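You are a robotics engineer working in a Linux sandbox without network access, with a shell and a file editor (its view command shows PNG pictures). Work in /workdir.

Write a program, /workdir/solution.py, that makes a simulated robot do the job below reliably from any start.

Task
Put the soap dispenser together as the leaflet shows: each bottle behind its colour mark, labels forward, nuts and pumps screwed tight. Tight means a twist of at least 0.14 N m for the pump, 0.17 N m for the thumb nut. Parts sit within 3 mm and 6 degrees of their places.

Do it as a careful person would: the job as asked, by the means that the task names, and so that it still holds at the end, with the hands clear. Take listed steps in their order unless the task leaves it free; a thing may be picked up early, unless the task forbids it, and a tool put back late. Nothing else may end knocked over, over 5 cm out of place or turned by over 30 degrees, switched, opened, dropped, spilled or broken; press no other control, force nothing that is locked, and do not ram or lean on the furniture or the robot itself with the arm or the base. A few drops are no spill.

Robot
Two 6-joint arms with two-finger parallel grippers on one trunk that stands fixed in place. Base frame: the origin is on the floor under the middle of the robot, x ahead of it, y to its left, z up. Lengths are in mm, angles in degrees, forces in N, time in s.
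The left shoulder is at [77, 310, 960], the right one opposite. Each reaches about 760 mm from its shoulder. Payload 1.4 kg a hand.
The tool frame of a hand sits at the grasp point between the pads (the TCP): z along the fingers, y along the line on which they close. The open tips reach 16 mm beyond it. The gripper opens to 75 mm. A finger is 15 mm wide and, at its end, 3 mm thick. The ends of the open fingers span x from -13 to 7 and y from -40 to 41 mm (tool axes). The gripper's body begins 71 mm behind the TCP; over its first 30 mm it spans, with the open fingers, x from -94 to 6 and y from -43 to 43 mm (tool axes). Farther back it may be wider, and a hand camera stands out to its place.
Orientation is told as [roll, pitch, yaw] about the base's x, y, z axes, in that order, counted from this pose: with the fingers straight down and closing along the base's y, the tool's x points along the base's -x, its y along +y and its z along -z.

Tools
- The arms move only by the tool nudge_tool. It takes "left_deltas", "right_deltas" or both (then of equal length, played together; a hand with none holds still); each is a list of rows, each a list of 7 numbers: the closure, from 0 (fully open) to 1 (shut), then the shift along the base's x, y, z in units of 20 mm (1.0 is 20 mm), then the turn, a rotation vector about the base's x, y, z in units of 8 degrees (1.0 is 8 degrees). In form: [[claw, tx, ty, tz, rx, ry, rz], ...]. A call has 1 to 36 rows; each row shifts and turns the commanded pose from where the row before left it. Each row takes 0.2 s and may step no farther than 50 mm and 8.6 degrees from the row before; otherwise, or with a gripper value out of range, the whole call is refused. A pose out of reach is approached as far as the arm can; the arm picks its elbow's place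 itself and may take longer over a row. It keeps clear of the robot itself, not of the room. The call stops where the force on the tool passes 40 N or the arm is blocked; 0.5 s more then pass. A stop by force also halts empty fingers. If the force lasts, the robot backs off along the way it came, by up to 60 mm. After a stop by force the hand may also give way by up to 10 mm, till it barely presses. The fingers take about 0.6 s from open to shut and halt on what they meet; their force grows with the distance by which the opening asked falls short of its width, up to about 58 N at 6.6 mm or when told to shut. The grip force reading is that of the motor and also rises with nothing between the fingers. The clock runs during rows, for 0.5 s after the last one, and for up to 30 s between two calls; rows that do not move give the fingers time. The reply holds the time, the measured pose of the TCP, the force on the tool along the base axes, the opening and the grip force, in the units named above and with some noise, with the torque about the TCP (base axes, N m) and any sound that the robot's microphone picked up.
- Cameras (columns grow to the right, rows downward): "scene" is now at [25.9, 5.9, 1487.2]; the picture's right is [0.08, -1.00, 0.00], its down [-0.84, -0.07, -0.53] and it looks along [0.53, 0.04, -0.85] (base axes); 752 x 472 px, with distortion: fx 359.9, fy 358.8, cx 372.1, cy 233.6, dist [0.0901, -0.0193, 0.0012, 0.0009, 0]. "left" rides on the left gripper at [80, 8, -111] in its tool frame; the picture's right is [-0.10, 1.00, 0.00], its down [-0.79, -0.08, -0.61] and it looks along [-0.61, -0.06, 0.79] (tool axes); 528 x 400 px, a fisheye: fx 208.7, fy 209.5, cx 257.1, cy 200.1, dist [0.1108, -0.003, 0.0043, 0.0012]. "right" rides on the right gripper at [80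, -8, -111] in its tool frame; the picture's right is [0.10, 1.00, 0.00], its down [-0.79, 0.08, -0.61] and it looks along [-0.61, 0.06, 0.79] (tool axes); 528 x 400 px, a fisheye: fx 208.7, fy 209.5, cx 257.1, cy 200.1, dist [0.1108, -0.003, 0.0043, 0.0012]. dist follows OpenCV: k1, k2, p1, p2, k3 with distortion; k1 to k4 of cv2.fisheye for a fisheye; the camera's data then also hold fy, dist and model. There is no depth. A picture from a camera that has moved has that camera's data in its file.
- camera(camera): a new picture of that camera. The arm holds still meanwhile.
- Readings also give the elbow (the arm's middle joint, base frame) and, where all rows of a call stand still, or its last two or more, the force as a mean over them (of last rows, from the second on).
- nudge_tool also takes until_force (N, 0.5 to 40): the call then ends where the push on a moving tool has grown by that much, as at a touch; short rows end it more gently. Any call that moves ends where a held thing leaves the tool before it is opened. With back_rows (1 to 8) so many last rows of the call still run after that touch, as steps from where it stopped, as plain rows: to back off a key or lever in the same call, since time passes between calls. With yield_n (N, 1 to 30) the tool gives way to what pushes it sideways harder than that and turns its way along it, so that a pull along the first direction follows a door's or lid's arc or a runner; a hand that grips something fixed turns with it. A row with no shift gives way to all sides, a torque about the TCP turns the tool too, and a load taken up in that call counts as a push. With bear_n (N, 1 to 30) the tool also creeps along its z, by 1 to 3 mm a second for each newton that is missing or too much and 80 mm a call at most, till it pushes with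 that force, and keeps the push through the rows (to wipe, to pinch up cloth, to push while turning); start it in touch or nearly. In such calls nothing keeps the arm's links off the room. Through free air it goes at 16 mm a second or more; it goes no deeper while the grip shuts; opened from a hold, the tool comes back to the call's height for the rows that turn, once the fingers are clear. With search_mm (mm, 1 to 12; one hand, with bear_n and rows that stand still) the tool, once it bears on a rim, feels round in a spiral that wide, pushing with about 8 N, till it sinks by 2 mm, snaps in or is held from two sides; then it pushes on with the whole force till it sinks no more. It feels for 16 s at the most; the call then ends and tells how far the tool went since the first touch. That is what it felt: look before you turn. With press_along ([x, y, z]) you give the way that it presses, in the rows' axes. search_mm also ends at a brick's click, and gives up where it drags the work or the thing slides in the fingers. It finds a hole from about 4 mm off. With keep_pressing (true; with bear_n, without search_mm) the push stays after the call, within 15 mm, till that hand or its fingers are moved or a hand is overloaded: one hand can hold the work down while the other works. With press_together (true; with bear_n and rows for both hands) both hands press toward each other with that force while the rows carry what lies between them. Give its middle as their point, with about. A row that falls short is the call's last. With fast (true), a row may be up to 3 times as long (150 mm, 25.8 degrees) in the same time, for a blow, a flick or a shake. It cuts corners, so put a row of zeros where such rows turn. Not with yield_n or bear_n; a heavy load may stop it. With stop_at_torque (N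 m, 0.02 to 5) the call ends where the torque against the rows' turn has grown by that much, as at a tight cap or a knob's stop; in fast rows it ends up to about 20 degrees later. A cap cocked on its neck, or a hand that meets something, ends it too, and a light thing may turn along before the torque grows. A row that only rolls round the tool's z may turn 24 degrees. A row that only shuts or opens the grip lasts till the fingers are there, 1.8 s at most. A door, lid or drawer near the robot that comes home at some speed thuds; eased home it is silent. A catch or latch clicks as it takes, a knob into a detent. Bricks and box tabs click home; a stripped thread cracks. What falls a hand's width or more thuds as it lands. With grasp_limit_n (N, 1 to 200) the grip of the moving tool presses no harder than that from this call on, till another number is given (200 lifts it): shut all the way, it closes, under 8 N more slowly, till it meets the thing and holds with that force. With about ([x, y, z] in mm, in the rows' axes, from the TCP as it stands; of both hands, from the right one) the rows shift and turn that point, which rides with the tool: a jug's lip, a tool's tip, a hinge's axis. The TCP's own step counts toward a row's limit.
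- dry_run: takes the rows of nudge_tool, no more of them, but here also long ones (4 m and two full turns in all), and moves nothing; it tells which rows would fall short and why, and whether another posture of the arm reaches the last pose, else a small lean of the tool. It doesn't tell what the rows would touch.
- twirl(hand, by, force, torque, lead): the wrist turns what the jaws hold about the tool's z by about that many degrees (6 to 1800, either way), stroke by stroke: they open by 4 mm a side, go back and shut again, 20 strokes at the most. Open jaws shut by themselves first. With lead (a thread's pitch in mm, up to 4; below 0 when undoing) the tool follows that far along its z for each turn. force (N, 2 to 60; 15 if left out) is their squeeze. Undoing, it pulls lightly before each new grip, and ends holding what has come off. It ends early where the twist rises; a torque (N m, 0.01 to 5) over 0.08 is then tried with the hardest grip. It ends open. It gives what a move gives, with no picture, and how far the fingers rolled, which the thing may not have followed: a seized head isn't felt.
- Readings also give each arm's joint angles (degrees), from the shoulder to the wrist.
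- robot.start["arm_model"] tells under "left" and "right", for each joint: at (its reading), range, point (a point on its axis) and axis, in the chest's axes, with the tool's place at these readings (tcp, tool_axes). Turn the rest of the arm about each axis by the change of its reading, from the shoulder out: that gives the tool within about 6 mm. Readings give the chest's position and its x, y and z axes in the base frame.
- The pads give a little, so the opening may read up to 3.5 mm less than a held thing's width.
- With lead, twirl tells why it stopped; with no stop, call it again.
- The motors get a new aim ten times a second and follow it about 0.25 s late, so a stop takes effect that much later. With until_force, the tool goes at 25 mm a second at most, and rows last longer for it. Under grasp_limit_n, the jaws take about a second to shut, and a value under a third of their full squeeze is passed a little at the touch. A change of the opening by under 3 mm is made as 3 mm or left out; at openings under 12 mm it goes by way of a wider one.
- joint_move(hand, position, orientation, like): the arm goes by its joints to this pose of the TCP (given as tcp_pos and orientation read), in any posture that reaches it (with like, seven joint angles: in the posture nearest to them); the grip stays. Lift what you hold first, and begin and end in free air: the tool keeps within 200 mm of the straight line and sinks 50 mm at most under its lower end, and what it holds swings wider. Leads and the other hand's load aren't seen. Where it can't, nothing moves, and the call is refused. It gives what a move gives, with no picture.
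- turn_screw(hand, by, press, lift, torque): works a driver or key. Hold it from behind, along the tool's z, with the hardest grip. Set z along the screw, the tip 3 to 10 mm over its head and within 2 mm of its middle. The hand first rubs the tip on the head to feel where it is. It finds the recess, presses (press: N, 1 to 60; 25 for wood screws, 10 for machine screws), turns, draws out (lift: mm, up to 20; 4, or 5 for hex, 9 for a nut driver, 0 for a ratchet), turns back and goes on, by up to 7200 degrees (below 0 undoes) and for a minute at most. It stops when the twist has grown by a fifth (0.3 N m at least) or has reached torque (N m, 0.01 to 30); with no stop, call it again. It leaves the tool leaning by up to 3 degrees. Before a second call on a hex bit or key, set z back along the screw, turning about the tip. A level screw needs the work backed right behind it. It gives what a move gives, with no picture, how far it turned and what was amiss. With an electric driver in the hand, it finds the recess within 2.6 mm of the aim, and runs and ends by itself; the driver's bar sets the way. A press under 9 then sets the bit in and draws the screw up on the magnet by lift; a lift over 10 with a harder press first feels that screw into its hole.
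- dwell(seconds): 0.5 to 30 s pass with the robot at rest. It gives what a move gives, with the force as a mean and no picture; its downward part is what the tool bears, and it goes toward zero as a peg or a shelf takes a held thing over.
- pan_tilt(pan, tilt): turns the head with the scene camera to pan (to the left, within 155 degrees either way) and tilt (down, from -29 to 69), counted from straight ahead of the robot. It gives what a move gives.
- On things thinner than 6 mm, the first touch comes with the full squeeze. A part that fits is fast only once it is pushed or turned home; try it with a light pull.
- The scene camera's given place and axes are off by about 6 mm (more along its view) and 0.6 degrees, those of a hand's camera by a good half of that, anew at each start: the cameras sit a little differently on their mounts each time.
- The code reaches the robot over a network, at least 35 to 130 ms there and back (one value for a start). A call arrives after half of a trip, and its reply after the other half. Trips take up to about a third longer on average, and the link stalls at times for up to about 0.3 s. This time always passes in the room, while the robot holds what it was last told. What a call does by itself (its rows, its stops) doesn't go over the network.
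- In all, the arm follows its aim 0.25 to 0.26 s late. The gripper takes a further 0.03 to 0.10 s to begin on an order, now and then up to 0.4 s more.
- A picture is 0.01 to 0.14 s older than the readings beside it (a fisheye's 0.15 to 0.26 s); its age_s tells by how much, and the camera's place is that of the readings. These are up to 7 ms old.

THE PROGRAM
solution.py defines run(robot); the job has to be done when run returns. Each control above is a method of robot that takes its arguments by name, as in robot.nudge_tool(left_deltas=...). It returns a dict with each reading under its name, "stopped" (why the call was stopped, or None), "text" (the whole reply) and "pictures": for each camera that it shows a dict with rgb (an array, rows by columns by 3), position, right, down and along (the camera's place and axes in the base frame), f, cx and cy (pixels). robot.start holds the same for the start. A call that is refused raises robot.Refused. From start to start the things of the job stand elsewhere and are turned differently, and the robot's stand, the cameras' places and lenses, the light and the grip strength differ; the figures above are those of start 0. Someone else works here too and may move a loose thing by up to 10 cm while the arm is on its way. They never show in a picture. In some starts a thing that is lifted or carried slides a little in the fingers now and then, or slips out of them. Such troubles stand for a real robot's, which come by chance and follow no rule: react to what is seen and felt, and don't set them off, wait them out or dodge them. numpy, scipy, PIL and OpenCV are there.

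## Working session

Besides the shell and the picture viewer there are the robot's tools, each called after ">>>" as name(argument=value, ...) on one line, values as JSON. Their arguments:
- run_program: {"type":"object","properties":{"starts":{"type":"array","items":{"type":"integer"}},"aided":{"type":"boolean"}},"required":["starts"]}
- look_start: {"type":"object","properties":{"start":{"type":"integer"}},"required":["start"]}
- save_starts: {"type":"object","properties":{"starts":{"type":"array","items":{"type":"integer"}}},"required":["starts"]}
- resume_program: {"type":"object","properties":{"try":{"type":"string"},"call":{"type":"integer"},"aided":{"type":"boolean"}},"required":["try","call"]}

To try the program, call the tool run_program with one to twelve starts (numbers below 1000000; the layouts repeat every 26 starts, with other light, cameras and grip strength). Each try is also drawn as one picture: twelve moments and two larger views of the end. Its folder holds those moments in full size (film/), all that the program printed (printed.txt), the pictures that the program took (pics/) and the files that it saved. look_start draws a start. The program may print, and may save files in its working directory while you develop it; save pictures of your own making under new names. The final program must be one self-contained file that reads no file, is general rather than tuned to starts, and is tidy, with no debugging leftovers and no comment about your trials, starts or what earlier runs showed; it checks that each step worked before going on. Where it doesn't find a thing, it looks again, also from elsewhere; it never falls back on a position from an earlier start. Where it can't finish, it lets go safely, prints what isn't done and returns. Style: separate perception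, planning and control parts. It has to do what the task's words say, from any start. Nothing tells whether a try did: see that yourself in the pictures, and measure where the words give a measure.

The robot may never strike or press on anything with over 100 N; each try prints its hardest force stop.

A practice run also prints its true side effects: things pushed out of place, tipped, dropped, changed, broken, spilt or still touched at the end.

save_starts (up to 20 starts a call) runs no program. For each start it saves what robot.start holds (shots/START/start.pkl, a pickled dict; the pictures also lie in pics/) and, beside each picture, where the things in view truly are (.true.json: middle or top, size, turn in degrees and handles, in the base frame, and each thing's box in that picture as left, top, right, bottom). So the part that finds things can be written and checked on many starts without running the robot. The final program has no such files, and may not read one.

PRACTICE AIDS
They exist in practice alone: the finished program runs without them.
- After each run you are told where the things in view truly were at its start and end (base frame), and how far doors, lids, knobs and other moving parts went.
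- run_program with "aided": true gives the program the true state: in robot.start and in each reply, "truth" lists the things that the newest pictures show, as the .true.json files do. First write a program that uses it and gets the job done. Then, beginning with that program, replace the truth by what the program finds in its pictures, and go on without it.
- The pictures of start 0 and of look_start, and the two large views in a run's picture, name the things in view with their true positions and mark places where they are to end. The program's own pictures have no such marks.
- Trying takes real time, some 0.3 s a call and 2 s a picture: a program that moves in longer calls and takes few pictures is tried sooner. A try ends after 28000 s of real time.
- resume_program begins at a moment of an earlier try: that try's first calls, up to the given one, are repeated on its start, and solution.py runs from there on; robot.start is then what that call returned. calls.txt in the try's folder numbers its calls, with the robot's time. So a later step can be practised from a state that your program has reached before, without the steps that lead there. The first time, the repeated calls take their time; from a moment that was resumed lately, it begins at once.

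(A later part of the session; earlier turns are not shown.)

```bash
cd /workdir && cat src/m3_vision.py src/m4_world.py
```

```text
# ==================================================================================================
# Perception: pictures
# ==================================================================================================

GAMMA = 2.2
CLEAR_EDGE = 0.035        # the contrast at which an edge counts by half
PAINTS = {                # ranges of log brightness against the picture's median, log red / green, log blue / green
    "orange": ((-9, 0.55, -9), (9, 9, -0.9)), "green": ((-9, -9, -9), (9, -0.4, -0.4)),
    "white": ((-0.6, -0.15, -0.5), (9, 0.32, 0.12)), "grey": ((-1.2, -0.25, -0.26), (9, 0.25, 0.28)),
    "brass": ((-1.5, -0.15, -9), (9, 0.95, -0.52)), "black": ((-99, -9, -9), (-0.8, 9, 9))}
Outline = namedtuple("Outline", "points pixels normals weights share")


def picture_pose(picture):
    u, _, v = np.linalg.svd(np.array([picture["right"], picture["down"], picture["along"]], float).T)
    return frame(u @ v, picture["position"])


def colour_cast(tones):
    """The tint of light and camera, taken from the least warm surfaces in a picture."""
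    tints = tones[tones[:, 0] > -1.5][::7, 1:]
    order = np.argsort(tints[:, 0] - tints[:, 1])
    return np.median(tints[order[len(order) // 20:len(order) // 4]], 0)


class View:
    """One picture with its lens, its edges and the pose that its camera is believed to have."""

    def __init__(self, picture, camera):
        self.camera, self.pose = camera, picture_pose(picture)
        self.focal = np.array([picture["f"], picture["fy"]])
        self.centre = np.array([picture["cx"], picture["cy"]])
        self.lens, self.fisheye = [float(k) for k in picture["dist"]], picture["model"] == "fisheye"
        self.light = cv2.GaussianBlur((picture["rgb"].astype(np.float32) / 255) ** GAMMA, (0, 0), 0.6)
        self.valid = np.zeros(self.light.shape[:2], np.uint8)
        self.valid[3:-3, 3:-3] = 1
        if self.fisheye:
            rows, columns = np.indices(self.valid.shape)
            self.valid[np.hypot(columns - self.centre[0], rows - self.centre[1]) > 1.25 * self.focal[0]] = 0
        self.free = self.valid.copy()
        red, green, blue = cv2.split(self.light)
        grey, self.glare = (red + green + blue) / 3, np.minimum(red, green) > 0.9
        self.middle = np.median(grey[self.valid > 0])
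        self.gain = 1 / GAMMA / self.middle / (cv2.GaussianBlur(grey, (0, 0), 1) / self.middle + 0.08) ** 0.77
        channels = np.dstack([grey, 1.2 * (red - blue), 1.6 * green - 0.8 * (red + blue)])
        self.slopes = [cv2.Sobel(channels, cv2.CV_32F, *way, ksize=3) / 8 for way in ((1, 0), (0, 1))]
        red, green, blue = cv2.split(self.light + 0.01 * self.middle)
        self.tones = np.log(np.dstack([grey / self.middle + 0.01, red / green, blue / green]))
        self.tones[..., 1:] -= colour_cast(self.tones[self.valid > 0])
        self._edge_maps = {}

    def cover(self, fingers):
        """Blind the view where the gripper is; the fingers' corners are given in the base frame."""
        hand = np.zeros_like(self.free)
        for corners in fingers:
            corners = np.insert(corners, 4, 1.6 * corners[4] - 0.6 * corners[5], 0)
            shares = np.linspace(0, 1, 4)[None, :, None]
            rim = corners[:, None] * (1 - shares) + np.roll(corners, -1, 0)[:, None] * shares
            cv2.fillPoly(hand, [np.rint(self.project(rim.reshape(-1, 3))).astype(np.int32)], 1)
        hand[int(min(self.project(corners[3])[1] for corners in fingers)) - 2:] = 1
        self.free = self.valid & (1 - cv2.dilate(hand, np.ones((7, 7), np.uint8)))

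    def through_lens(self, points):
        """Pixels of points in the camera's own frame."""
        x, y, z = points[..., 0], points[..., 1], points[..., 2]
        k = self.lens
        if self.fisheye:
            off = np.sqrt(x * x + y * y) + 1e-9
            angle = np.arctan2(off, z)
            s = angle * angle
            scale = angle * (1 + s * (k[0] + s * (k[1] + s * (k[2] + s * k[3])))) / off
            x, y = x * scale, y * scale
        else:
            x, y = x / np.maximum(z, 1e-3), y / np.maximum(z, 1e-3)
            s = np.minimum(x * x + y * y, 4)
            scale = 1 + s * (k[0] + s * (k[1] + s * k[4]))
            x, y = (x * scale + 2 * k[2] * x * y + k[3] * (s + 2 * x * x),
                    y * scale + 2 * k[3] * x * y + k[2] * (s + 2 * y * y))
        return np.stack([x, y], -1) * self.focal + self.centre

    def project(self, points):
        return self.through_lens((points - self.pose[:3, 3]) @ self.pose[:3, :3])

    def pixel_size(self, point):
        return length(point - self.pose[:3, 3]) / self.focal[0]

    def index(self, pixels):
        rows, columns = self.valid.shape
        return (np.clip(pixels[..., 1] + 0.5, 0, rows - 1).astype(int),
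                np.clip(pixels[..., 0] + 0.5, 0, columns - 1).astype(int))

    @staticmethod
    def sample(image, pixels, order=cv2.INTER_LINEAR):
        return cv2.remap(image, pixels.astype(np.float32), None, order)

    def paint_share(self, paint, points):
        """The share of these points (the last but one index) that show a paint; unseen ones count by half."""
        at, (low, high) = self.index(self.project(points)), PAINTS[paint]
        shown = ((self.tones[at] > low) & (self.tones[at] < high)).all(-1) | (self.glare[at] & (paint == "brass"))
        return np.where(self.free[at], shown, 0.5).mean(-1)

    def unhidden(self, points, others):
        shown = np.ones(len(points), bool)
        for shape, pose in others:
            into = inverse(pose)
            shown &= ~shape.hides(carry(into, self.pose[:3, 3]), carry(into, points))
        return shown

    def outline(self, shape, pose, others=(), region=None):
        """A part's visible edge samples (points in its own frame), with the share of it in sight."""
        local, tangents, weights = shape.edges(carry(inverse(pose), self.pose[:3, 3]))
        points = carry(pose, local)
        pixels = self.project(points)
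        along = (self.project(points + 0.1 * tangents @ pose[:3, :3].T) - pixels) / 0.1
        stretch = length(along) + 1e-12
        keep = stretch * self.pixel_size(points) > 0.25
        weights = weights * np.minimum(1, stretch * shape.spacing / 2.5)
        whole = weights[keep].sum() + 1e-9
        keep &= (self.free if region is None else region)[self.index(pixels)] > 0
        keep &= (points - self.pose[:3, 3]) @ self.pose[:3, 2] > 0
        keep[keep] = self.unhidden(points[keep], others)
        normals = along[:, ::-1] * (-1, 1) / stretch[:, None]
        return Outline(local[keep], pixels[keep], normals[keep], weights[keep], weights[keep].sum() / whole)

    def edges_near(self, outline, reach, region):
        """For each sample, the offsets and strengths of the four best edges across it."""
        steps = np.arange(-reach - 1, reach + 1.01, 0.5)
        normals = outline.normals[:, None]
        tangents = normals[..., ::-1] * (1, -1)
        pixels = outline.pixels[:, None] + steps[:, None] * normals
        gx, gy = (sum(self.sample(slope, pixels + aside * tangents, cv2.INTER_CUBIC) for aside in (-1, 0, 1)) / 3
                  for slope in self.slopes)
        across = length(gx * normals[..., :1] + gy * normals[..., 1:])
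        along = length(gx * tangents[..., :1] + gy * tangents[..., 1:])[:, 1:-1]
        before, here, after, pixels = across[:, :-2], across[:, 1:-1], across[:, 2:], pixels[:, 1:-1]
        peak = (here > before) & (here >= after) & (region[self.index(pixels)] > 0)
        offsets = steps[1:-1] + peak * 0.25 * (before - after) / np.minimum(before - 2 * here + after, -1e-9)
        contrast = np.maximum(here - 1.2 * along, 0) * self.sample(self.gain, pixels)
        strengths = peak * contrast ** 2 / (contrast ** 2 + CLEAR_EDGE ** 2)
        best = np.argsort(-strengths, 1)[:, :4]
        return np.take_along_axis(offsets, best, 1), np.take_along_axis(strengths, best, 1)

    def edge_maps(self, spread):
        """For twelve directions, how much an edge within so many pixels stands out from the clutter."""
        if spread not in self._edge_maps:
            maps, (gx, gy) = [], self.slopes
            disc = cv2.getStructuringElement(cv2.MORPH_ELLIPSE, (2 * spread + 1,) * 2)
            for angle in np.arange(12) * np.pi / 12:
                c, s = np.float32(np.cos(angle)), np.float32(np.sin(angle))
                contrast = np.maximum(length(gx * c + gy * s) - 2 * length(gy * c - gx * s), 0) * self.gain
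                strength = contrast ** 2 / (contrast ** 2 + CLEAR_EDGE ** 2) * self.free
                strength = cv2.GaussianBlur(cv2.dilate(strength, disc), (0, 0), 0.5 + 0.4 * spread)
                maps.append((strength - 0.6 * cv2.blur(strength, (6 * spread + 9,) * 2)) * self.free)
            self._edge_maps[spread] = np.array(maps)
        return self._edge_maps[spread]

    def edge_score(self, pixels, normals, weights, spread):
        """How well each of many placings (the first index of pixels) of an outline meets edges."""
        directions = np.rint(np.arctan2(normals[:, 1], normals[:, 0]) / np.pi * 12).astype(int) % 12
        return self.edge_maps(spread)[(directions, *self.index(pixels))] @ weights / weights.sum()

    def pixel_slopes(self, points, normals):
        """Pixels moved along each normal for a millimetre along each base axis."""
        ahead, behind = (self.project(points[:, None] + step * AXES) for step in (0.05, -0.05))
        return ((ahead - behind) * normals[:, None]).sum(2) / 0.1

    def aimed(self, points, normals, weights, span):
        """The camera pose, within so many degrees of the believed one, that best puts points on edges."""
        local = carry(inverse(self.pose), points)
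        ahead = local.mean(0) / length(local.mean(0))
        right = np.cross(AXES[1], ahead) / length(np.cross(AXES[1], ahead))
        steps = np.arange(-np.ceil(span / 0.7), span / 0.7 + 1) * 0.7
        swings = np.array([rotation(a * right + b * np.cross(ahead, right)) for a in steps for b in steps])
        trials = []
        for closer in (-12, 0, 12) if span > 4 else (0,):
            for roll in (-5, -2.5, 0, 2.5, 5) if span > 4 else (0,):
                turns = swings @ rotation(roll * ahead)
                scores = self.edge_score(self.through_lens((local - closer * ahead) @ turns), normals, weights, 2)
                trials.append((scores.max(), frame(turns[scores.argmax()], closer * ahead)))
        return self.pose @ max(trials, key=lambda trial: trial[0])[1]


# ==================================================================================================
# Perception: where everything is
# ==================================================================================================

# Means and spreads of an arm's errors. Five rows go by joint: offset, sag per N m, backlash, scale
# error per 50 degrees, and a rest that changes with posture. The last is the pose of its mounting.
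ARM_MEANS = np.array([[0, 0, 0, 0, 0, 0], [0, 0.1, -0.05, 0.3, 0.5, -1.0],
                      [-0.16, -0.07, -0.04, -0.07, -0.15, -0.21], [0, -0.3, 0, 0, 0, -0.07],
                      [0, 0, 0, 0, 0, 0], [0, -1.5, -1.5, 0, -1.0, 0]])
ARM_SPREADS = np.array([[1.0, 1.2, 1.5, 2.0, 2.0, 2.0], [0, 0.15, 0.25, 0.6, 1.2, 0.6],
                        [0.04, 0.04, 0.04, 0.04, 0.04, 0.05], [0.15, 0.5, 0.3, 0.5, 0.6, 0.1],
                        [0.07, 0.07, 0.09, 0.12, 0.14, 0.14], [9, 3, 3, 0.25, 0.3, 0.3]])
MID_POSTURE = np.array([0, 15, 100, 55, 0, 0])
HAND_CAMERA_SPREAD = (3.5, 2.5, 3.5, 0.35, 0.35, 0.35)
SCENE_CAMERA_SPREAD = (6, 6, 10, 0.6, 0.6, 0.6)
DOUBTFUL = 0.3            # an outline that meets edges less than this is left out of a fit

Node = namedtuple("Node", "parent home slots")
Match = namedtuple("Match", "quality share weakest")


def spread_on_plane(shift, yaw):
    return np.array([shift, shift, 0, 0, 0, yaw], float)


def turn_columns(points, axes):
    """The twists (about the base origin) of one degree round each of these axes."""
    return np.vstack([np.cross(points, axes).T * DEGREE, axes.T])


def offset_frame(home, offset):
    return frame(rotation(offset[3:]) @ home[:3, :3], home[:3, 3] + offset[:3])


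class World:
    """A tree of frames whose errors share one Kalman filter.

    The roots are the base (None) and the two tools ("left", "right"). A part hangs on the base,
    on the holder once it is fitted, or on a tool while it is held.
    """

    def __init__(self, start):
        self.state, self.covariance = np.zeros(0), np.zeros((0, 0))
        self.nodes, self.shapes = {}, {}
        self.arm_slots, self.joints, self.play, self.openings = {}, {}, {}, {}
        for hand in SIDE:
            self.arm_slots[hand] = self._allot(36)
            self._reset(self.arm_slots[hand], ARM_MEANS.ravel(), ARM_SPREADS.ravel())
            tool = read_pose(start, hand)
            self.joints[hand], self.play[hand] = joints_at(hand, tool), np.zeros(6)
            self.openings[hand] = start[hand + "_gripper_width"]
            mount = inverse(tool) @ picture_pose(start["pictures"][hand])
            self.put(hand + " camera", mount, HAND_CAMERA_SPREAD, hand)
            self.put(hand + " fingers", frame(), np.zeros(6), hand)

    def copy(self):
        other = copy.copy(self)
        other.__dict__ = {name: value.copy() for name, value in self.__dict__.items()}
        return other

    def _allot(self, count):
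        self.state, self.covariance = np.pad(self.state, (0, count)), np.pad(self.covariance, (0, count))
        return np.arange(len(self.state) - count, len(self.state))

    def _reset(self, slots, values, spreads):
        self.state[slots] = values
        self.covariance[slots] = self.covariance[:, slots] = 0
        self.covariance[slots, slots] = np.square(spreads)

    # ---- frames

    def put(self, name, pose, spread, parent=None, shape=None):
        """Believe anew that a thing has this pose in its parent's frame."""
        slots = self.nodes[name].slots if name in self.nodes else self._allot(6)
        self.nodes[name] = Node(parent, pose, slots)
        self._reset(slots, 0, spread)
        if shape is not None:
            self.shapes[name] = shape

    def loosen(self, name, spread):
        self.displace(name, 0, np.diag(spread))

    def displace(self, name, offset, doubts):
        """Believe that a thing has moved by this offset, give or take any mix of these further offsets."""
        slots = self.nodes[name].slots
        self.state[slots] += offset
        self.covariance[np.ix_(slots, slots)] += doubts.T @ doubts

    def forget(self, name):
        self.shapes.pop(name, None)

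    def parent(self, name):
        return self.nodes[name].parent

    def held(self, hand):
        return next((name for name in self.shapes if self.parent(name) == hand), None)

    def pose(self, name, within=None):
        if within is not None:
            return inverse(self.pose(within)) @ self.pose(name)
        if name is None:
            return frame()
        if name in SIDE:
            return self.true_links(name, self.joints[name], self.play[name])[-1] @ TOOL
        node = self.nodes[name]
        return self.pose(node.parent) @ offset_frame(node.home, self.state[node.slots])

    def jacobian(self, name):
        """The twist of a frame, about the base origin, for a unit of each state."""
        if name is None:
            return np.zeros((6, len(self.state)))
        if name in SIDE:
            J, slots = self.jacobian(None), self.arm_slots[name]
            joints, play = self.joints[name], self.play[name]
            columns = turn_columns(*joint_axes(self.true_links(name, joints, play)))
            J[:, slots[:30]] = np.hstack([columns * row for row in self._factors(name, joints, play)])
            J[:, slots[30:]] = np.hstack([np.eye(6, 3), turn_columns(shoulder(name), AXES)])
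            return J
        node = self.nodes[name]
        J, axes = self.jacobian(node.parent), self.pose(node.parent)[:3, :3]
        J[:3, node.slots[:3]] = axes
        J[:, node.slots[3:]] = turn_columns(self.pose(name)[:3, 3], axes.T)
        return J

    def relative_jacobian(self, name, other, point):
        J = self.jacobian(name) - self.jacobian(other)
        J[:3] += np.cross(J[3:].T, point).T * DEGREE
        return J

    def doubt(self, name, other):
        """Standard deviations of one frame's pose against another's, along and about the base axes."""
        J = self.relative_jacobian(name, other, self.pose(name)[:3, 3])
        return np.sqrt(np.maximum(np.diag(J @ self.covariance @ J.T), 0))

    # ---- arms

    @staticmethod
    def _factors(hand, joints, play):
        return np.array([np.ones(6), weight_torques(link_frames(hand, joints)), play,
                         (joints - MID_POSTURE) / 50, np.ones(6)])

    def _joint_errors(self, hand, joints, play):
        return (self.state[self.arm_slots[hand][:30]].reshape(5, 6) * self._factors(hand, joints, play)).sum(0)

    def _mounting(self, hand):
        home = moved(*shoulder(hand))
        return offset_frame(home, self.state[self.arm_slots[hand][30:]]) @ inverse(home)

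    def true_links(self, hand, joints, play):
        mounting = self._mounting(hand)
        return [mounting @ T for T in link_frames(hand, joints + self._joint_errors(hand, joints, play))]

    def motor_joints(self, hand, pose, play=np.zeros(6)):
        """The joint readings at which the tool truly has this pose."""
        joints = true = joints_at(hand, inverse(self._mounting(hand)) @ pose)
        for _ in range(3):
            joints = true - self._joint_errors(hand, joints, play)
        return joints

    def arm_moved(self, hand, joints, play, opening):
        travel = length(joints - self.joints[hand]) + 2 * length(play - self.play[hand])
        kept, slots = np.exp(-travel / 40), self.arm_slots[hand][24:30]
        self.state[slots] *= kept
        self.covariance[slots] *= kept
        self.covariance[:, slots] *= kept
        self.covariance[slots, slots] += (1 - kept ** 2) * ARM_SPREADS[4] ** 2
        self.joints[hand], self.play[hand], self.openings[hand] = joints, play, opening

    # ---- pictures

    def doubt_camera(self, camera):
        """Allow for a camera aiming somewhat off where it is believed to."""
        hand = self.parent(camera)
        slots = self.arm_slots[hand][24:30] if hand else self.nodes[camera].slots[3:]
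        self.covariance[slots, slots] += 0.5 ** 2

    def view(self, picture, camera):
        view = View(picture, camera + " camera")
        if camera not in SIDE and (view.camera not in self.nodes
                                   or abs(self.nodes[view.camera].home - view.pose)[:3, :3].max() > 0.01):
            self.put(view.camera, view.pose, SCENE_CAMERA_SPREAD)
        view.pose = self.pose(view.camera)
        if camera in SIDE:
            self._fit(view, {camera + " fingers": finger_shape(camera, self.openings[camera])}, region=view.valid)
            view.cover([carry(self.pose(camera), corners) for corners in finger_corners(camera, self.openings[camera])])
        return view

    def solids(self, *without):
        things = [(shape, self.pose(name)) for name, shape in self.shapes.items() if name not in without]
        return [(DECK, frame()), *things]

    def observe(self, view, without=()):
        """Learn from a picture. Returns how well each thing in it matched, and how much of it showed."""
        view.pose = self.pose(view.camera)
        shapes = {name: shape for name, shape in self.shapes.items()
                  if name not in without and view.outline(shape, self.pose(name)).weights.sum() > 4}
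        return self._fit(view, shapes, guess=self._first_guess(view, shapes))

    def adjust(self, view, name):
        """Fit one thing, which is nearly where it is believed to be."""
        return self._fit(view, {name: self.shapes[name]}).get(name, Match(0.0, 0.0, 0.0))

    def _first_guess(self, view, shapes):
        """Where the camera's aim is too uncertain for a local fit, search for it."""
        names = [name for name in shapes if self.parent(name) not in SIDE]
        if not names:
            return None
        span = min(self.doubt(name, view.camera)[:3].max() / view.pixel_size(self.pose(name)[:3, 3])
                   for name in names) / view.focal[0] / DEGREE * 3
        outlines = [view.outline(shapes[name], self.pose(name), self.solids(name)) for name in names]
        points = np.vstack([carry(self.pose(name), o.points) for name, o in zip(names, outlines)])
        if span < 1.2 or len(points) < 40:
            return None
        some = slice(None, None, 1 + len(points) // 400)
        aimed = view.aimed(points[some], np.vstack([o.normals for o in outlines])[some],
                           np.concatenate([o.weights for o in outlines])[some], min(span, 9))
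        change, middle = view.pose @ inverse(aimed), points.mean(0)
        J = np.mean([self.relative_jacobian(name, view.camera, middle) for name in names], 0)
        spread = J @ self.covariance @ J.T + np.diag([1, 1, 1, 1.5, 1.5, 1.5]) ** 2
        twist = np.r_[carry(change, middle) - middle, turn_vector(change)]
        return self.state + self.covariance @ J.T @ np.linalg.solve(spread, twist)

    def _fit(self, view, shapes, guess=None, region=None):
        """An iterated Kalman update on the outlines' distances from edges, from coarse to fine."""
        region = view.free if region is None else region
        prior, covariance, matches = self.state, self.covariance, {}
        self.state = prior if guess is None else guess
        for blur in (4, 2.5, 1.5, 1, 0.7):
            view.pose = self.pose(view.camera)
            outlines = {name: view.outline(shape, self.pose(name), self.solids(name) if name in self.shapes else (),
                                           region) for name, shape in shapes.items()}
            outlines = {name: o for name, o in outlines.items() if len(o.points) > 5}
            edges = {name: view.edges_near(o, int(np.ceil(2.5 * blur)), region) for name, o in outlines.items()}
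            for _ in range(3 if outlines else 0):
                view.pose = self.pose(view.camera)
                size = 6 * len(outlines)
                J, information, pull = np.zeros((size, len(prior))), np.zeros((size, size)), np.zeros(size)
                for i, (name, outline) in enumerate(outlines.items()):
                    at, pose = slice(6 * i, 6 * i + 6), self.pose(name)
                    J[at] = self.relative_jacobian(name, view.camera, pose[:3, 3])
                    evidence = edge_evidence(view, pose, outline, *edges[name], blur)
                    information[at, at], pull[at], matches[name] = evidence
                gain = self.covariance @ J.T @ np.linalg.inv(np.eye(size) + information @ J @ self.covariance @ J.T)
                self.state = prior + gain @ (pull + information @ J @ (self.state - prior))
                covariance = self.covariance - gain @ information @ J @ self.covariance
        self.covariance = (covariance + covariance.T) / 2
        view.pose = self.pose(view.camera)
        return matches


def edge_evidence(view, pose, outline, offsets, strengths, blur):
    """What the edges near an outline say of a part's twist: information, pull, and the match's quality."""
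    points = carry(pose, outline.points)
    offsets = offsets - ((view.project(points) - outline.pixels) * outline.normals).sum(1)[:, None]
    votes = strengths * np.exp(-0.5 * (offsets / blur) ** 2)
    total = votes.sum(1)
    weights = outline.weights * total / (total + 0.15)
    quality = weights.sum() / outline.weights.sum()
    met, whole = (outline.normals.T * w @ outline.normals + 0.01 * np.eye(2) for w in (weights, outline.weights))
    match = Match(quality, outline.share, np.linalg.eigvals(np.linalg.solve(whole, met)).real.min())
    weights = weights / (1 + blur ** 2) * (quality > DOUBTFUL)
    slopes = view.pixel_slopes(points, outline.normals)
    rows = np.hstack([slopes, np.cross(points - pose[:3, 3], slopes) * DEGREE])
    information = rows.T @ (rows * weights[:, None])
    pull = 1.3 * rows.T @ (weights * (votes * offsets).sum(1) / (total + 1e-9))
    # The model's own errors do not average out over the samples: they set a floor, most of all in depth.
    middle = points.mean(0)
    sight, size = middle - view.pose[:3, 3], length(points - middle).mean() + 2
    floor = 0.2 * view.pixel_size(middle)
    noise = np.diag([floor] * 3 + [floor / size / DEGREE] * 3) ** 2
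    noise[:3, :3] += np.outer(sight, sight) * (0.8 * floor / size) ** 2
    damping = np.linalg.inv(np.eye(6) + information @ noise)
    return damping @ information, damping @ pull, match
```

```bash
cd /workdir && cat src/m6_plan.py | sed -n 1,140p; cat tmp/lib.py; ls runs/043_start124 | head -20; ls shots | wc -l
```

```text
# ==================================================================================================
# Planning: grasps, routes, views and the holder's place
# ==================================================================================================

FINGER_SECTIONS = ((16, -6, 2.5), (6, -14, 4), (-4, -22, 5.5), (-14, -31, 7), (-21, -38, 10), (-28, -46, 13),
                   (-36, -57, 16), (-44, -70, 20), (-52, -94, 22), (-64, -94, 25))    # z, least x and thickness
CAMERA_CORNERS = ((88, -103), (103, -117), (90, -132), (75, -118))                    # x and z
WRIST_X, WRIST_SECTIONS = -44.0, ((-155, 76), (-185, 64), (-215, 58))                 # z and radius
CRUISE = 910.0            # at this height an empty hand passes over any part, wherever that has got to
FULL_OPENING = 75.0
STEEPEST = 66.0           # the most that a hand leans

# How a kind of part is handled. A grip is a point and a yaw in the part's frame, and a lean to the
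# side. The pads bear so far beyond the TCP. The hand lines up so far above the grip, lifts the part
# by so much, and opens so wide to take it and to let it go. With a slant, it comes and goes from behind.
Kind = namedtuple("Kind", "grips tilts pad width force above lift opening slant", defaults=[0])
KINDS = {
    "holder": Kind([((0, ROW - 27, 30), yaw, 0) for yaw in (0, 180)]
                   + [((x, ROW, 30), yaw, 0) for x in (-PITCH / 2, PITCH / 2) for yaw in (90, 270)],
                   range(0, 31, 10), 8, 5.0, 200, 20, 22, 23),
    "bottle": Kind([((0, 0, 105), yaw, 0) for yaw in range(0, 360, 15)], range(0, 41, 8), 6, 21.6, 30, 28, 35, 40),
    "plate": Kind([((0, 0, 2), yaw, 0) for yaw in (0, 180)], range(0, 41, 5), 11, 42.0, 40, 16, 40, 55),
    "nut": Kind([((0, 0, 11.5), yaw, 0) for yaw in range(0, 360, 30)], range(0, 41, 10), 9, 24.0, 40, 18, 40, 42),
    "pump": Kind([((0, 0, 13), yaw, 0) for yaw in (90, 270, 75, 105, 255, 285)], range(10, 46, 5),
                 10, 29.6, 35, 25, 72, 46),
    "pan": Kind([((0, 0, 12.5), yaw, side) for side in (0, -16, 16) for yaw in (0, 180)], range(-10, 31, 10),
                12, 40.0, 25, 22, 40, 48)}


def all_round(heights, step):
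    return [((0, 0, z), yaw, 0) for z in heights for yaw in range(0, 360, step)]


def either_way(least, most):
    return [sense * tilt for tilt in range(least, most + 1, 10) for sense in (-1, 1)]


# More ways to take a part, for when it has fallen or stands awkwardly.
RESCUES = {
    "bottle": [Kind(all_round((35, 70), 90), either_way(20, 140), 6, 2 * BOTTLE_HALF, 25, 42, 45, 70),
               KINDS["bottle"]._replace(grips=all_round((106,), 15), tilts=either_way(0, 90), lift=45)],
    "plate": [KINDS["plate"]._replace(grips=[((x, 0, 2.5), yaw, 0) for x in range(-72, 73, 24) for yaw in (0, 180)],
                                      tilts=either_way(0, 60), pad=14),
              Kind([((x, 0, 2), yaw, 0) for x in (-PITCH / 2, PITCH / 2) for yaw in (90, 270)],      # through two holes
                   either_way(0, 40), 14, 35.0, 40, 16, 40, 48)],
    "nut": [KINDS["nut"]._replace(grips=all_round((10,), 10), tilts=either_way(0, 180), above=22, opening=38),
            KINDS["nut"]._replace(grips=all_round((11.5,), 10), tilts=(44, 48, 52), pad=13, opening=36, slant=1),
            Kind([((0, 0, 10), yaw, side) for yaw in range(0, 360, 15) for side in (-20, 20)],
                 (-20, 0, 20, 40, 160, 180, 200, 220), 13, 24.0, 40, 22, 40, 34),
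            Kind([((0, 0, NUT_TOP / 2), yaw, side) for yaw in (0, 180) for side in (70, 90, 110)],      # by its faces
                 either_way(0, 180), 11, NUT_TOP, 30, 24, 40, 30)],
    "pump": [KINDS["pump"]._replace(grips=all_round((12,), 15), tilts=either_way(20, 110), above=30, opening=58)],
    "pan": [KINDS["pan"]._replace(grips=[((x, 0, 10), yaw, 0) for x in (0, -30, 30) for yaw in (0, 180)],
                                  tilts=either_way(0, 60), opening=56)]}
PAN_RUB = KINDS["pan"]._replace(pad=16, opening=14)

# A screwed part's pitch, its height in the holder when tight, and how much higher its thread starts. It is turned
# by a grip so far up, pressed so far down in the first stroke, and in steps no larger than the chunk near the end.
# For the way back the open hand rises by so much.
Thread = namedtuple("Thread", "pitch seat start grip pad tilts press chunk rise")
THREADS = {"nut": Thread(1.0, POST_TOP + PLATE[2], 5.5, 11.5, 9, (0, 10, 20), 1, 18, 0),
           "pump": Thread(3.3, 109.7, 6.8, 15, 12, (10, 15, 20), 6, 13, 38)}

Way = namedtuple("Way", "seat poses cost")    # where a part is to end, and the poses that lead there
# A take's grasp is the tool's pose in the part's frame; the pads turn the part square as they shut.
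Take = namedtuple("Take", "rating hand kind grasp square")
Plan = namedtuple("Plan", Take._fields + ("way",))
Strokes = namedtuple("Strokes", "hand tilt first last")


def kind_of(name):
    return KINDS[family(name)]


def finger_points(opening):
    return np.array([(x, side * (opening / 2 + out), z) for z, least, thick in FINGER_SECTIONS for side in (-1, 1)
                     for x in np.linspace(least, 8, 2 + (8 - least) // 14)
                     for out in (0, np.interp(x, (least - 1, -6), (min(thick, 3 - z / 6), thick)))])


def hand_points(opening):
    """Points on the fingers, the gripper's body, the wrist, the camera's rod and the camera, in the tool frame."""
    wrist = [(WRIST_X + radius * np.cos(angle), radius * np.sin(angle), z)
             for z, radius in WRIST_SECTIONS for angle in np.arange(0, 360, 30) * DEGREE]
    body = grid(np.linspace(-94, 6, 9), np.linspace(-45, 45, 7), [-71, -86, -101, -140])
    rod = grid([0, 15, 30, 45, 60], [-10, 10], [-114])
    camera = [(x, y, z) for x, z in CAMERA_CORNERS for y in (-20, 0, 20)]
    return np.vstack([finger_points(opening), body, wrist, rod, camera])


def comfort(world, hand, tools, points, solids, margin=1.0):
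    """How well an arm can take these tool poses: 0 at best, minus infinity if out of reach or blocked.

    The hand has to keep this margin, except for the fingertips, which may graze what lies under them.
    """
    steepest = np.arccos(min(1.0, *(-tool[2, 2] for tool in tools))) / DEGREE
    if steepest > STEEPEST:
        return -np.inf
    room = 15.0
    for tool in tools:
        room = min(room, joint_room(world.motor_joints(hand, tool)))
        if room < 2:
            return -np.inf
    at_tips = points[:, 2] > -20
    body, tips = (clearance(np.vstack([carry(tool, some) for tool in tools]) + (0, 0, graze), solids)
                  for some, graze in ((points[~at_tips], 0), (points[at_tips], 4)))
    if body < margin or tips < -2.5:
        return -np.inf
    return room - 15 + min(body - 15, 0) + 2 * min(tips - 3, 0) - 0.5 * max(steepest - 45, 0)


def grasp_pose(point, yaw, tilt, pad, side=0.0):
    """The tool pose that has its pads, so far beyond the TCP, on this point.

    The fingers close along y turned by the yaw. They tilt about that line, which is level unless they lean to the side.
    """
    return upright(*point, yaw) @ turned(x=side) @ turned(y=-tilt) @ DOWN @ moved(z=-pad)


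def way_up(tool, kind):
    """The direction in which open fingers leave a part without sweeping across it."""
    up = AXES[2] - tool[2, 1] * tool[:3, 1] - kind.slant * tool[:3, 2]
    return up / (length(up) + 1e-9)


def work_area(world):
    """A function that tells how far points lie outside the holder, the boards and the table between them."""
    corners = [carry(world.pose(name), grid([-1, 1], [-1, 1], [0]) * (BASE if name == "holder" else BOARD))[:, :2]
               for name in world.shapes if name not in PARTS]
    hull = cv2.convexHull(np.vstack(corners).astype(np.float32))[:, 0]
    sides = np.roll(hull, -1, 0) - hull
    outward = sides[:, ::-1] * (1, -1) / length(sides)[:, None]

    def beyond(points, toward_robot=True):
        distances = points[..., :2] @ outward.T - (hull * outward).sum(1)
        return distances[..., toward_robot | (outward[:, 0] > -0.7)].max(-1)

    return beyond


import glob,json,pickle,time,sys,os
for _f in sorted(glob.glob('/workdir/src/m*.py')): exec(compile(open(_f).read(),_f,'exec'))
np.set_printoptions(suppress=True,linewidth=200,precision=2)
def truth(s):
    T={}
    for c in ('scene','left','right'):
        for t in json.load(open(f'/workdir/shots/{s%26}/pics/000_{c}.true.json'))['things']: T[(t['name'],tuple(t['centre']))]=t
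    return list(T.values())
def true_poses(tr):
    out={};n={'pump':0,'nut':0}
    for t in tr:
        k={'dispenser holder':'holder','lock plate':'plate','thumb nut':'nut','drip pan':'pan','pump':'pump','bottle board':'bottle board','pump board':'pump board','shampoo refill bottle':'orange bottle','conditioner refill bottle':'white bottle','body wash refill bottle':'green bottle'}.get(t['name'])
        if not k: continue
        T=upright(*t['centre'][:2],t['foot_top_z'][0],t['yaw'])
        if k=='pump': T=T@moved(0,5.5,60)
        if k in n: n[k]+=1;k+=f' {n[k]}'
        out[k]=T
    return out
def shape_of(k):
    return holder_shape() if k=='holder' else board_shape(k[0]=='p') if 'board' in k else bottle_shape(k.split()[0]) if 'bottle' in k else plate_shape() if k=='plate' else pan_shape() if k=='pan' else nut_shape() if 'nut' in k else pump_shape()
def draw(world,view,names=None,sc=2,crop=True,rgb=None,pad=15):
    O=[view.outline(world.shapes[n],world.pose(n),world.solids(n)) for n in names or world.shapes];uv=np.vstack([o.pixels for o in O]);h,w=view.free.shape
    x0,y0,x1,y1=0,0,w,h
    if crop and len(uv): x0,y0=np.maximum(uv.min(0)-pad,0).astype(int);x1,y1=np.minimum(uv.max(0)+pad,[w,h]).astype(int)
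    im=(255*np.clip(view.light/view.middle*.3,0,1)**(1/2.2)*(.6+.4*view.free[...,None])).astype(np.uint8)
    im=cv2.resize(np.ascontiguousarray(im[y0:y1,x0:x1,::-1]),None,fx=sc,fy=sc,interpolation=cv2.INTER_CUBIC)
    for u,v in uv: cv2.circle(im,(int(((u-x0+.5)*sc-.5)*16),int(((v-y0+.5)*sc-.5)*16)),11,(255,0,255),-1,cv2.LINE_AA,4)
    return im
def tile(ims,cols,f='/workdir/tmp/a.png',maxw=1600):
    ims=list(ims);rows=[]
    for i in range(0,len(ims),cols):
        h=max(m.shape[0] for m in ims[i:i+cols]);rows.append(np.hstack([cv2.copyMakeBorder(m,0,h-m.shape[0],0,2,0) for m in ims[i:i+cols]]))
    w=max(r.shape[1] for r in rows);m=np.vstack([cv2.copyMakeBorder(r,0,2,0,w-r.shape[1],0) for r in rows])
    if w>maxw: m=cv2.resize(m,None,fx=maxw/w,fy=maxw/w,interpolation=cv2.INTER_AREA)
    cv2.imwrite(f,m)
def load_world(f):
    W=World.__new__(World);W.__dict__=pickle.load(open(f,'rb')) if isinstance(f,str) else f;W.nodes={k:Node(*v) for k,v in W.nodes.items()};W.shapes={k:shape_of(k) for k in W.shapes};return W
TNAMES={'dispenser holder':'holder','lock plate':'plate','thumb nut':'nut','drip pan':'pan','pump':'pump','bottle board':'bottle board','pump board':'pump board','shampoo refill bottle':'orange bottle','conditioner refill bottle':'white bottle','body wash refill bottle':'green bottle'}
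CENTRE={'holder':(0,0,58),'plate':(0,0,2),'nut':(0,0,7.5),'pan':(0,0,8.5),'pump':(0,-5.5,-7.7),'bottle':(0,0,57),'board':(0,0,4)}
def load_w(f):
    Wd,cam,pic,tr=pickle.load(open(f,'rb'));W=World.__new__(World);W.__dict__=Wd;W.nodes={k:Node(*v) for k,v in W.nodes.items()};W.shapes={k:THINGS[k][0] for k in W.shapes};return W,cam,pic,tr
def true_of(W,name,tr):
    k=name if name in TNAMES.values() else name.split()[-1];c=carry(W.pose(name),CENTRE[name.split()[-1]])
    ts=[t for t in tr or [] if TNAMES.get(t['name'])==k]
    if not ts: return None,None
    t=min(ts,key=lambda t:length(np.array(t['centre'])-c));return t,c-t['centre']
def load_s(f):
    Wd,vs,n,place,tr,rating,pose=pickle.load(open(f,'rb'));W=World.__new__(World);W.__dict__=Wd;W.nodes={k:Node(*v) for k,v in W.nodes.items()};W.shapes={k:THINGS[k][0] for k in W.shapes}
    views=[]
    for pic,cam,P,free in vs:
        v=View(pic,cam);v.pose=P;v.free=free;views.append(v)
    return W,views,n,place,tr,rating,pose
calls.txt
ck_0000.pkl
ck_0013.pkl
ck_0029.pkl
ck_0059.pkl
ck_0084.pkl
ck_0111.pkl
ck_0137.pkl
ck_0303.pkl
ck_0431.pkl
ck_0585.pkl
ck_0725.pkl
ck_0866.pkl
film
film.png
log.pkl
o_0004.jpg
o_0006.jpg
o_0008.jpg
o_0011.jpg
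86
```

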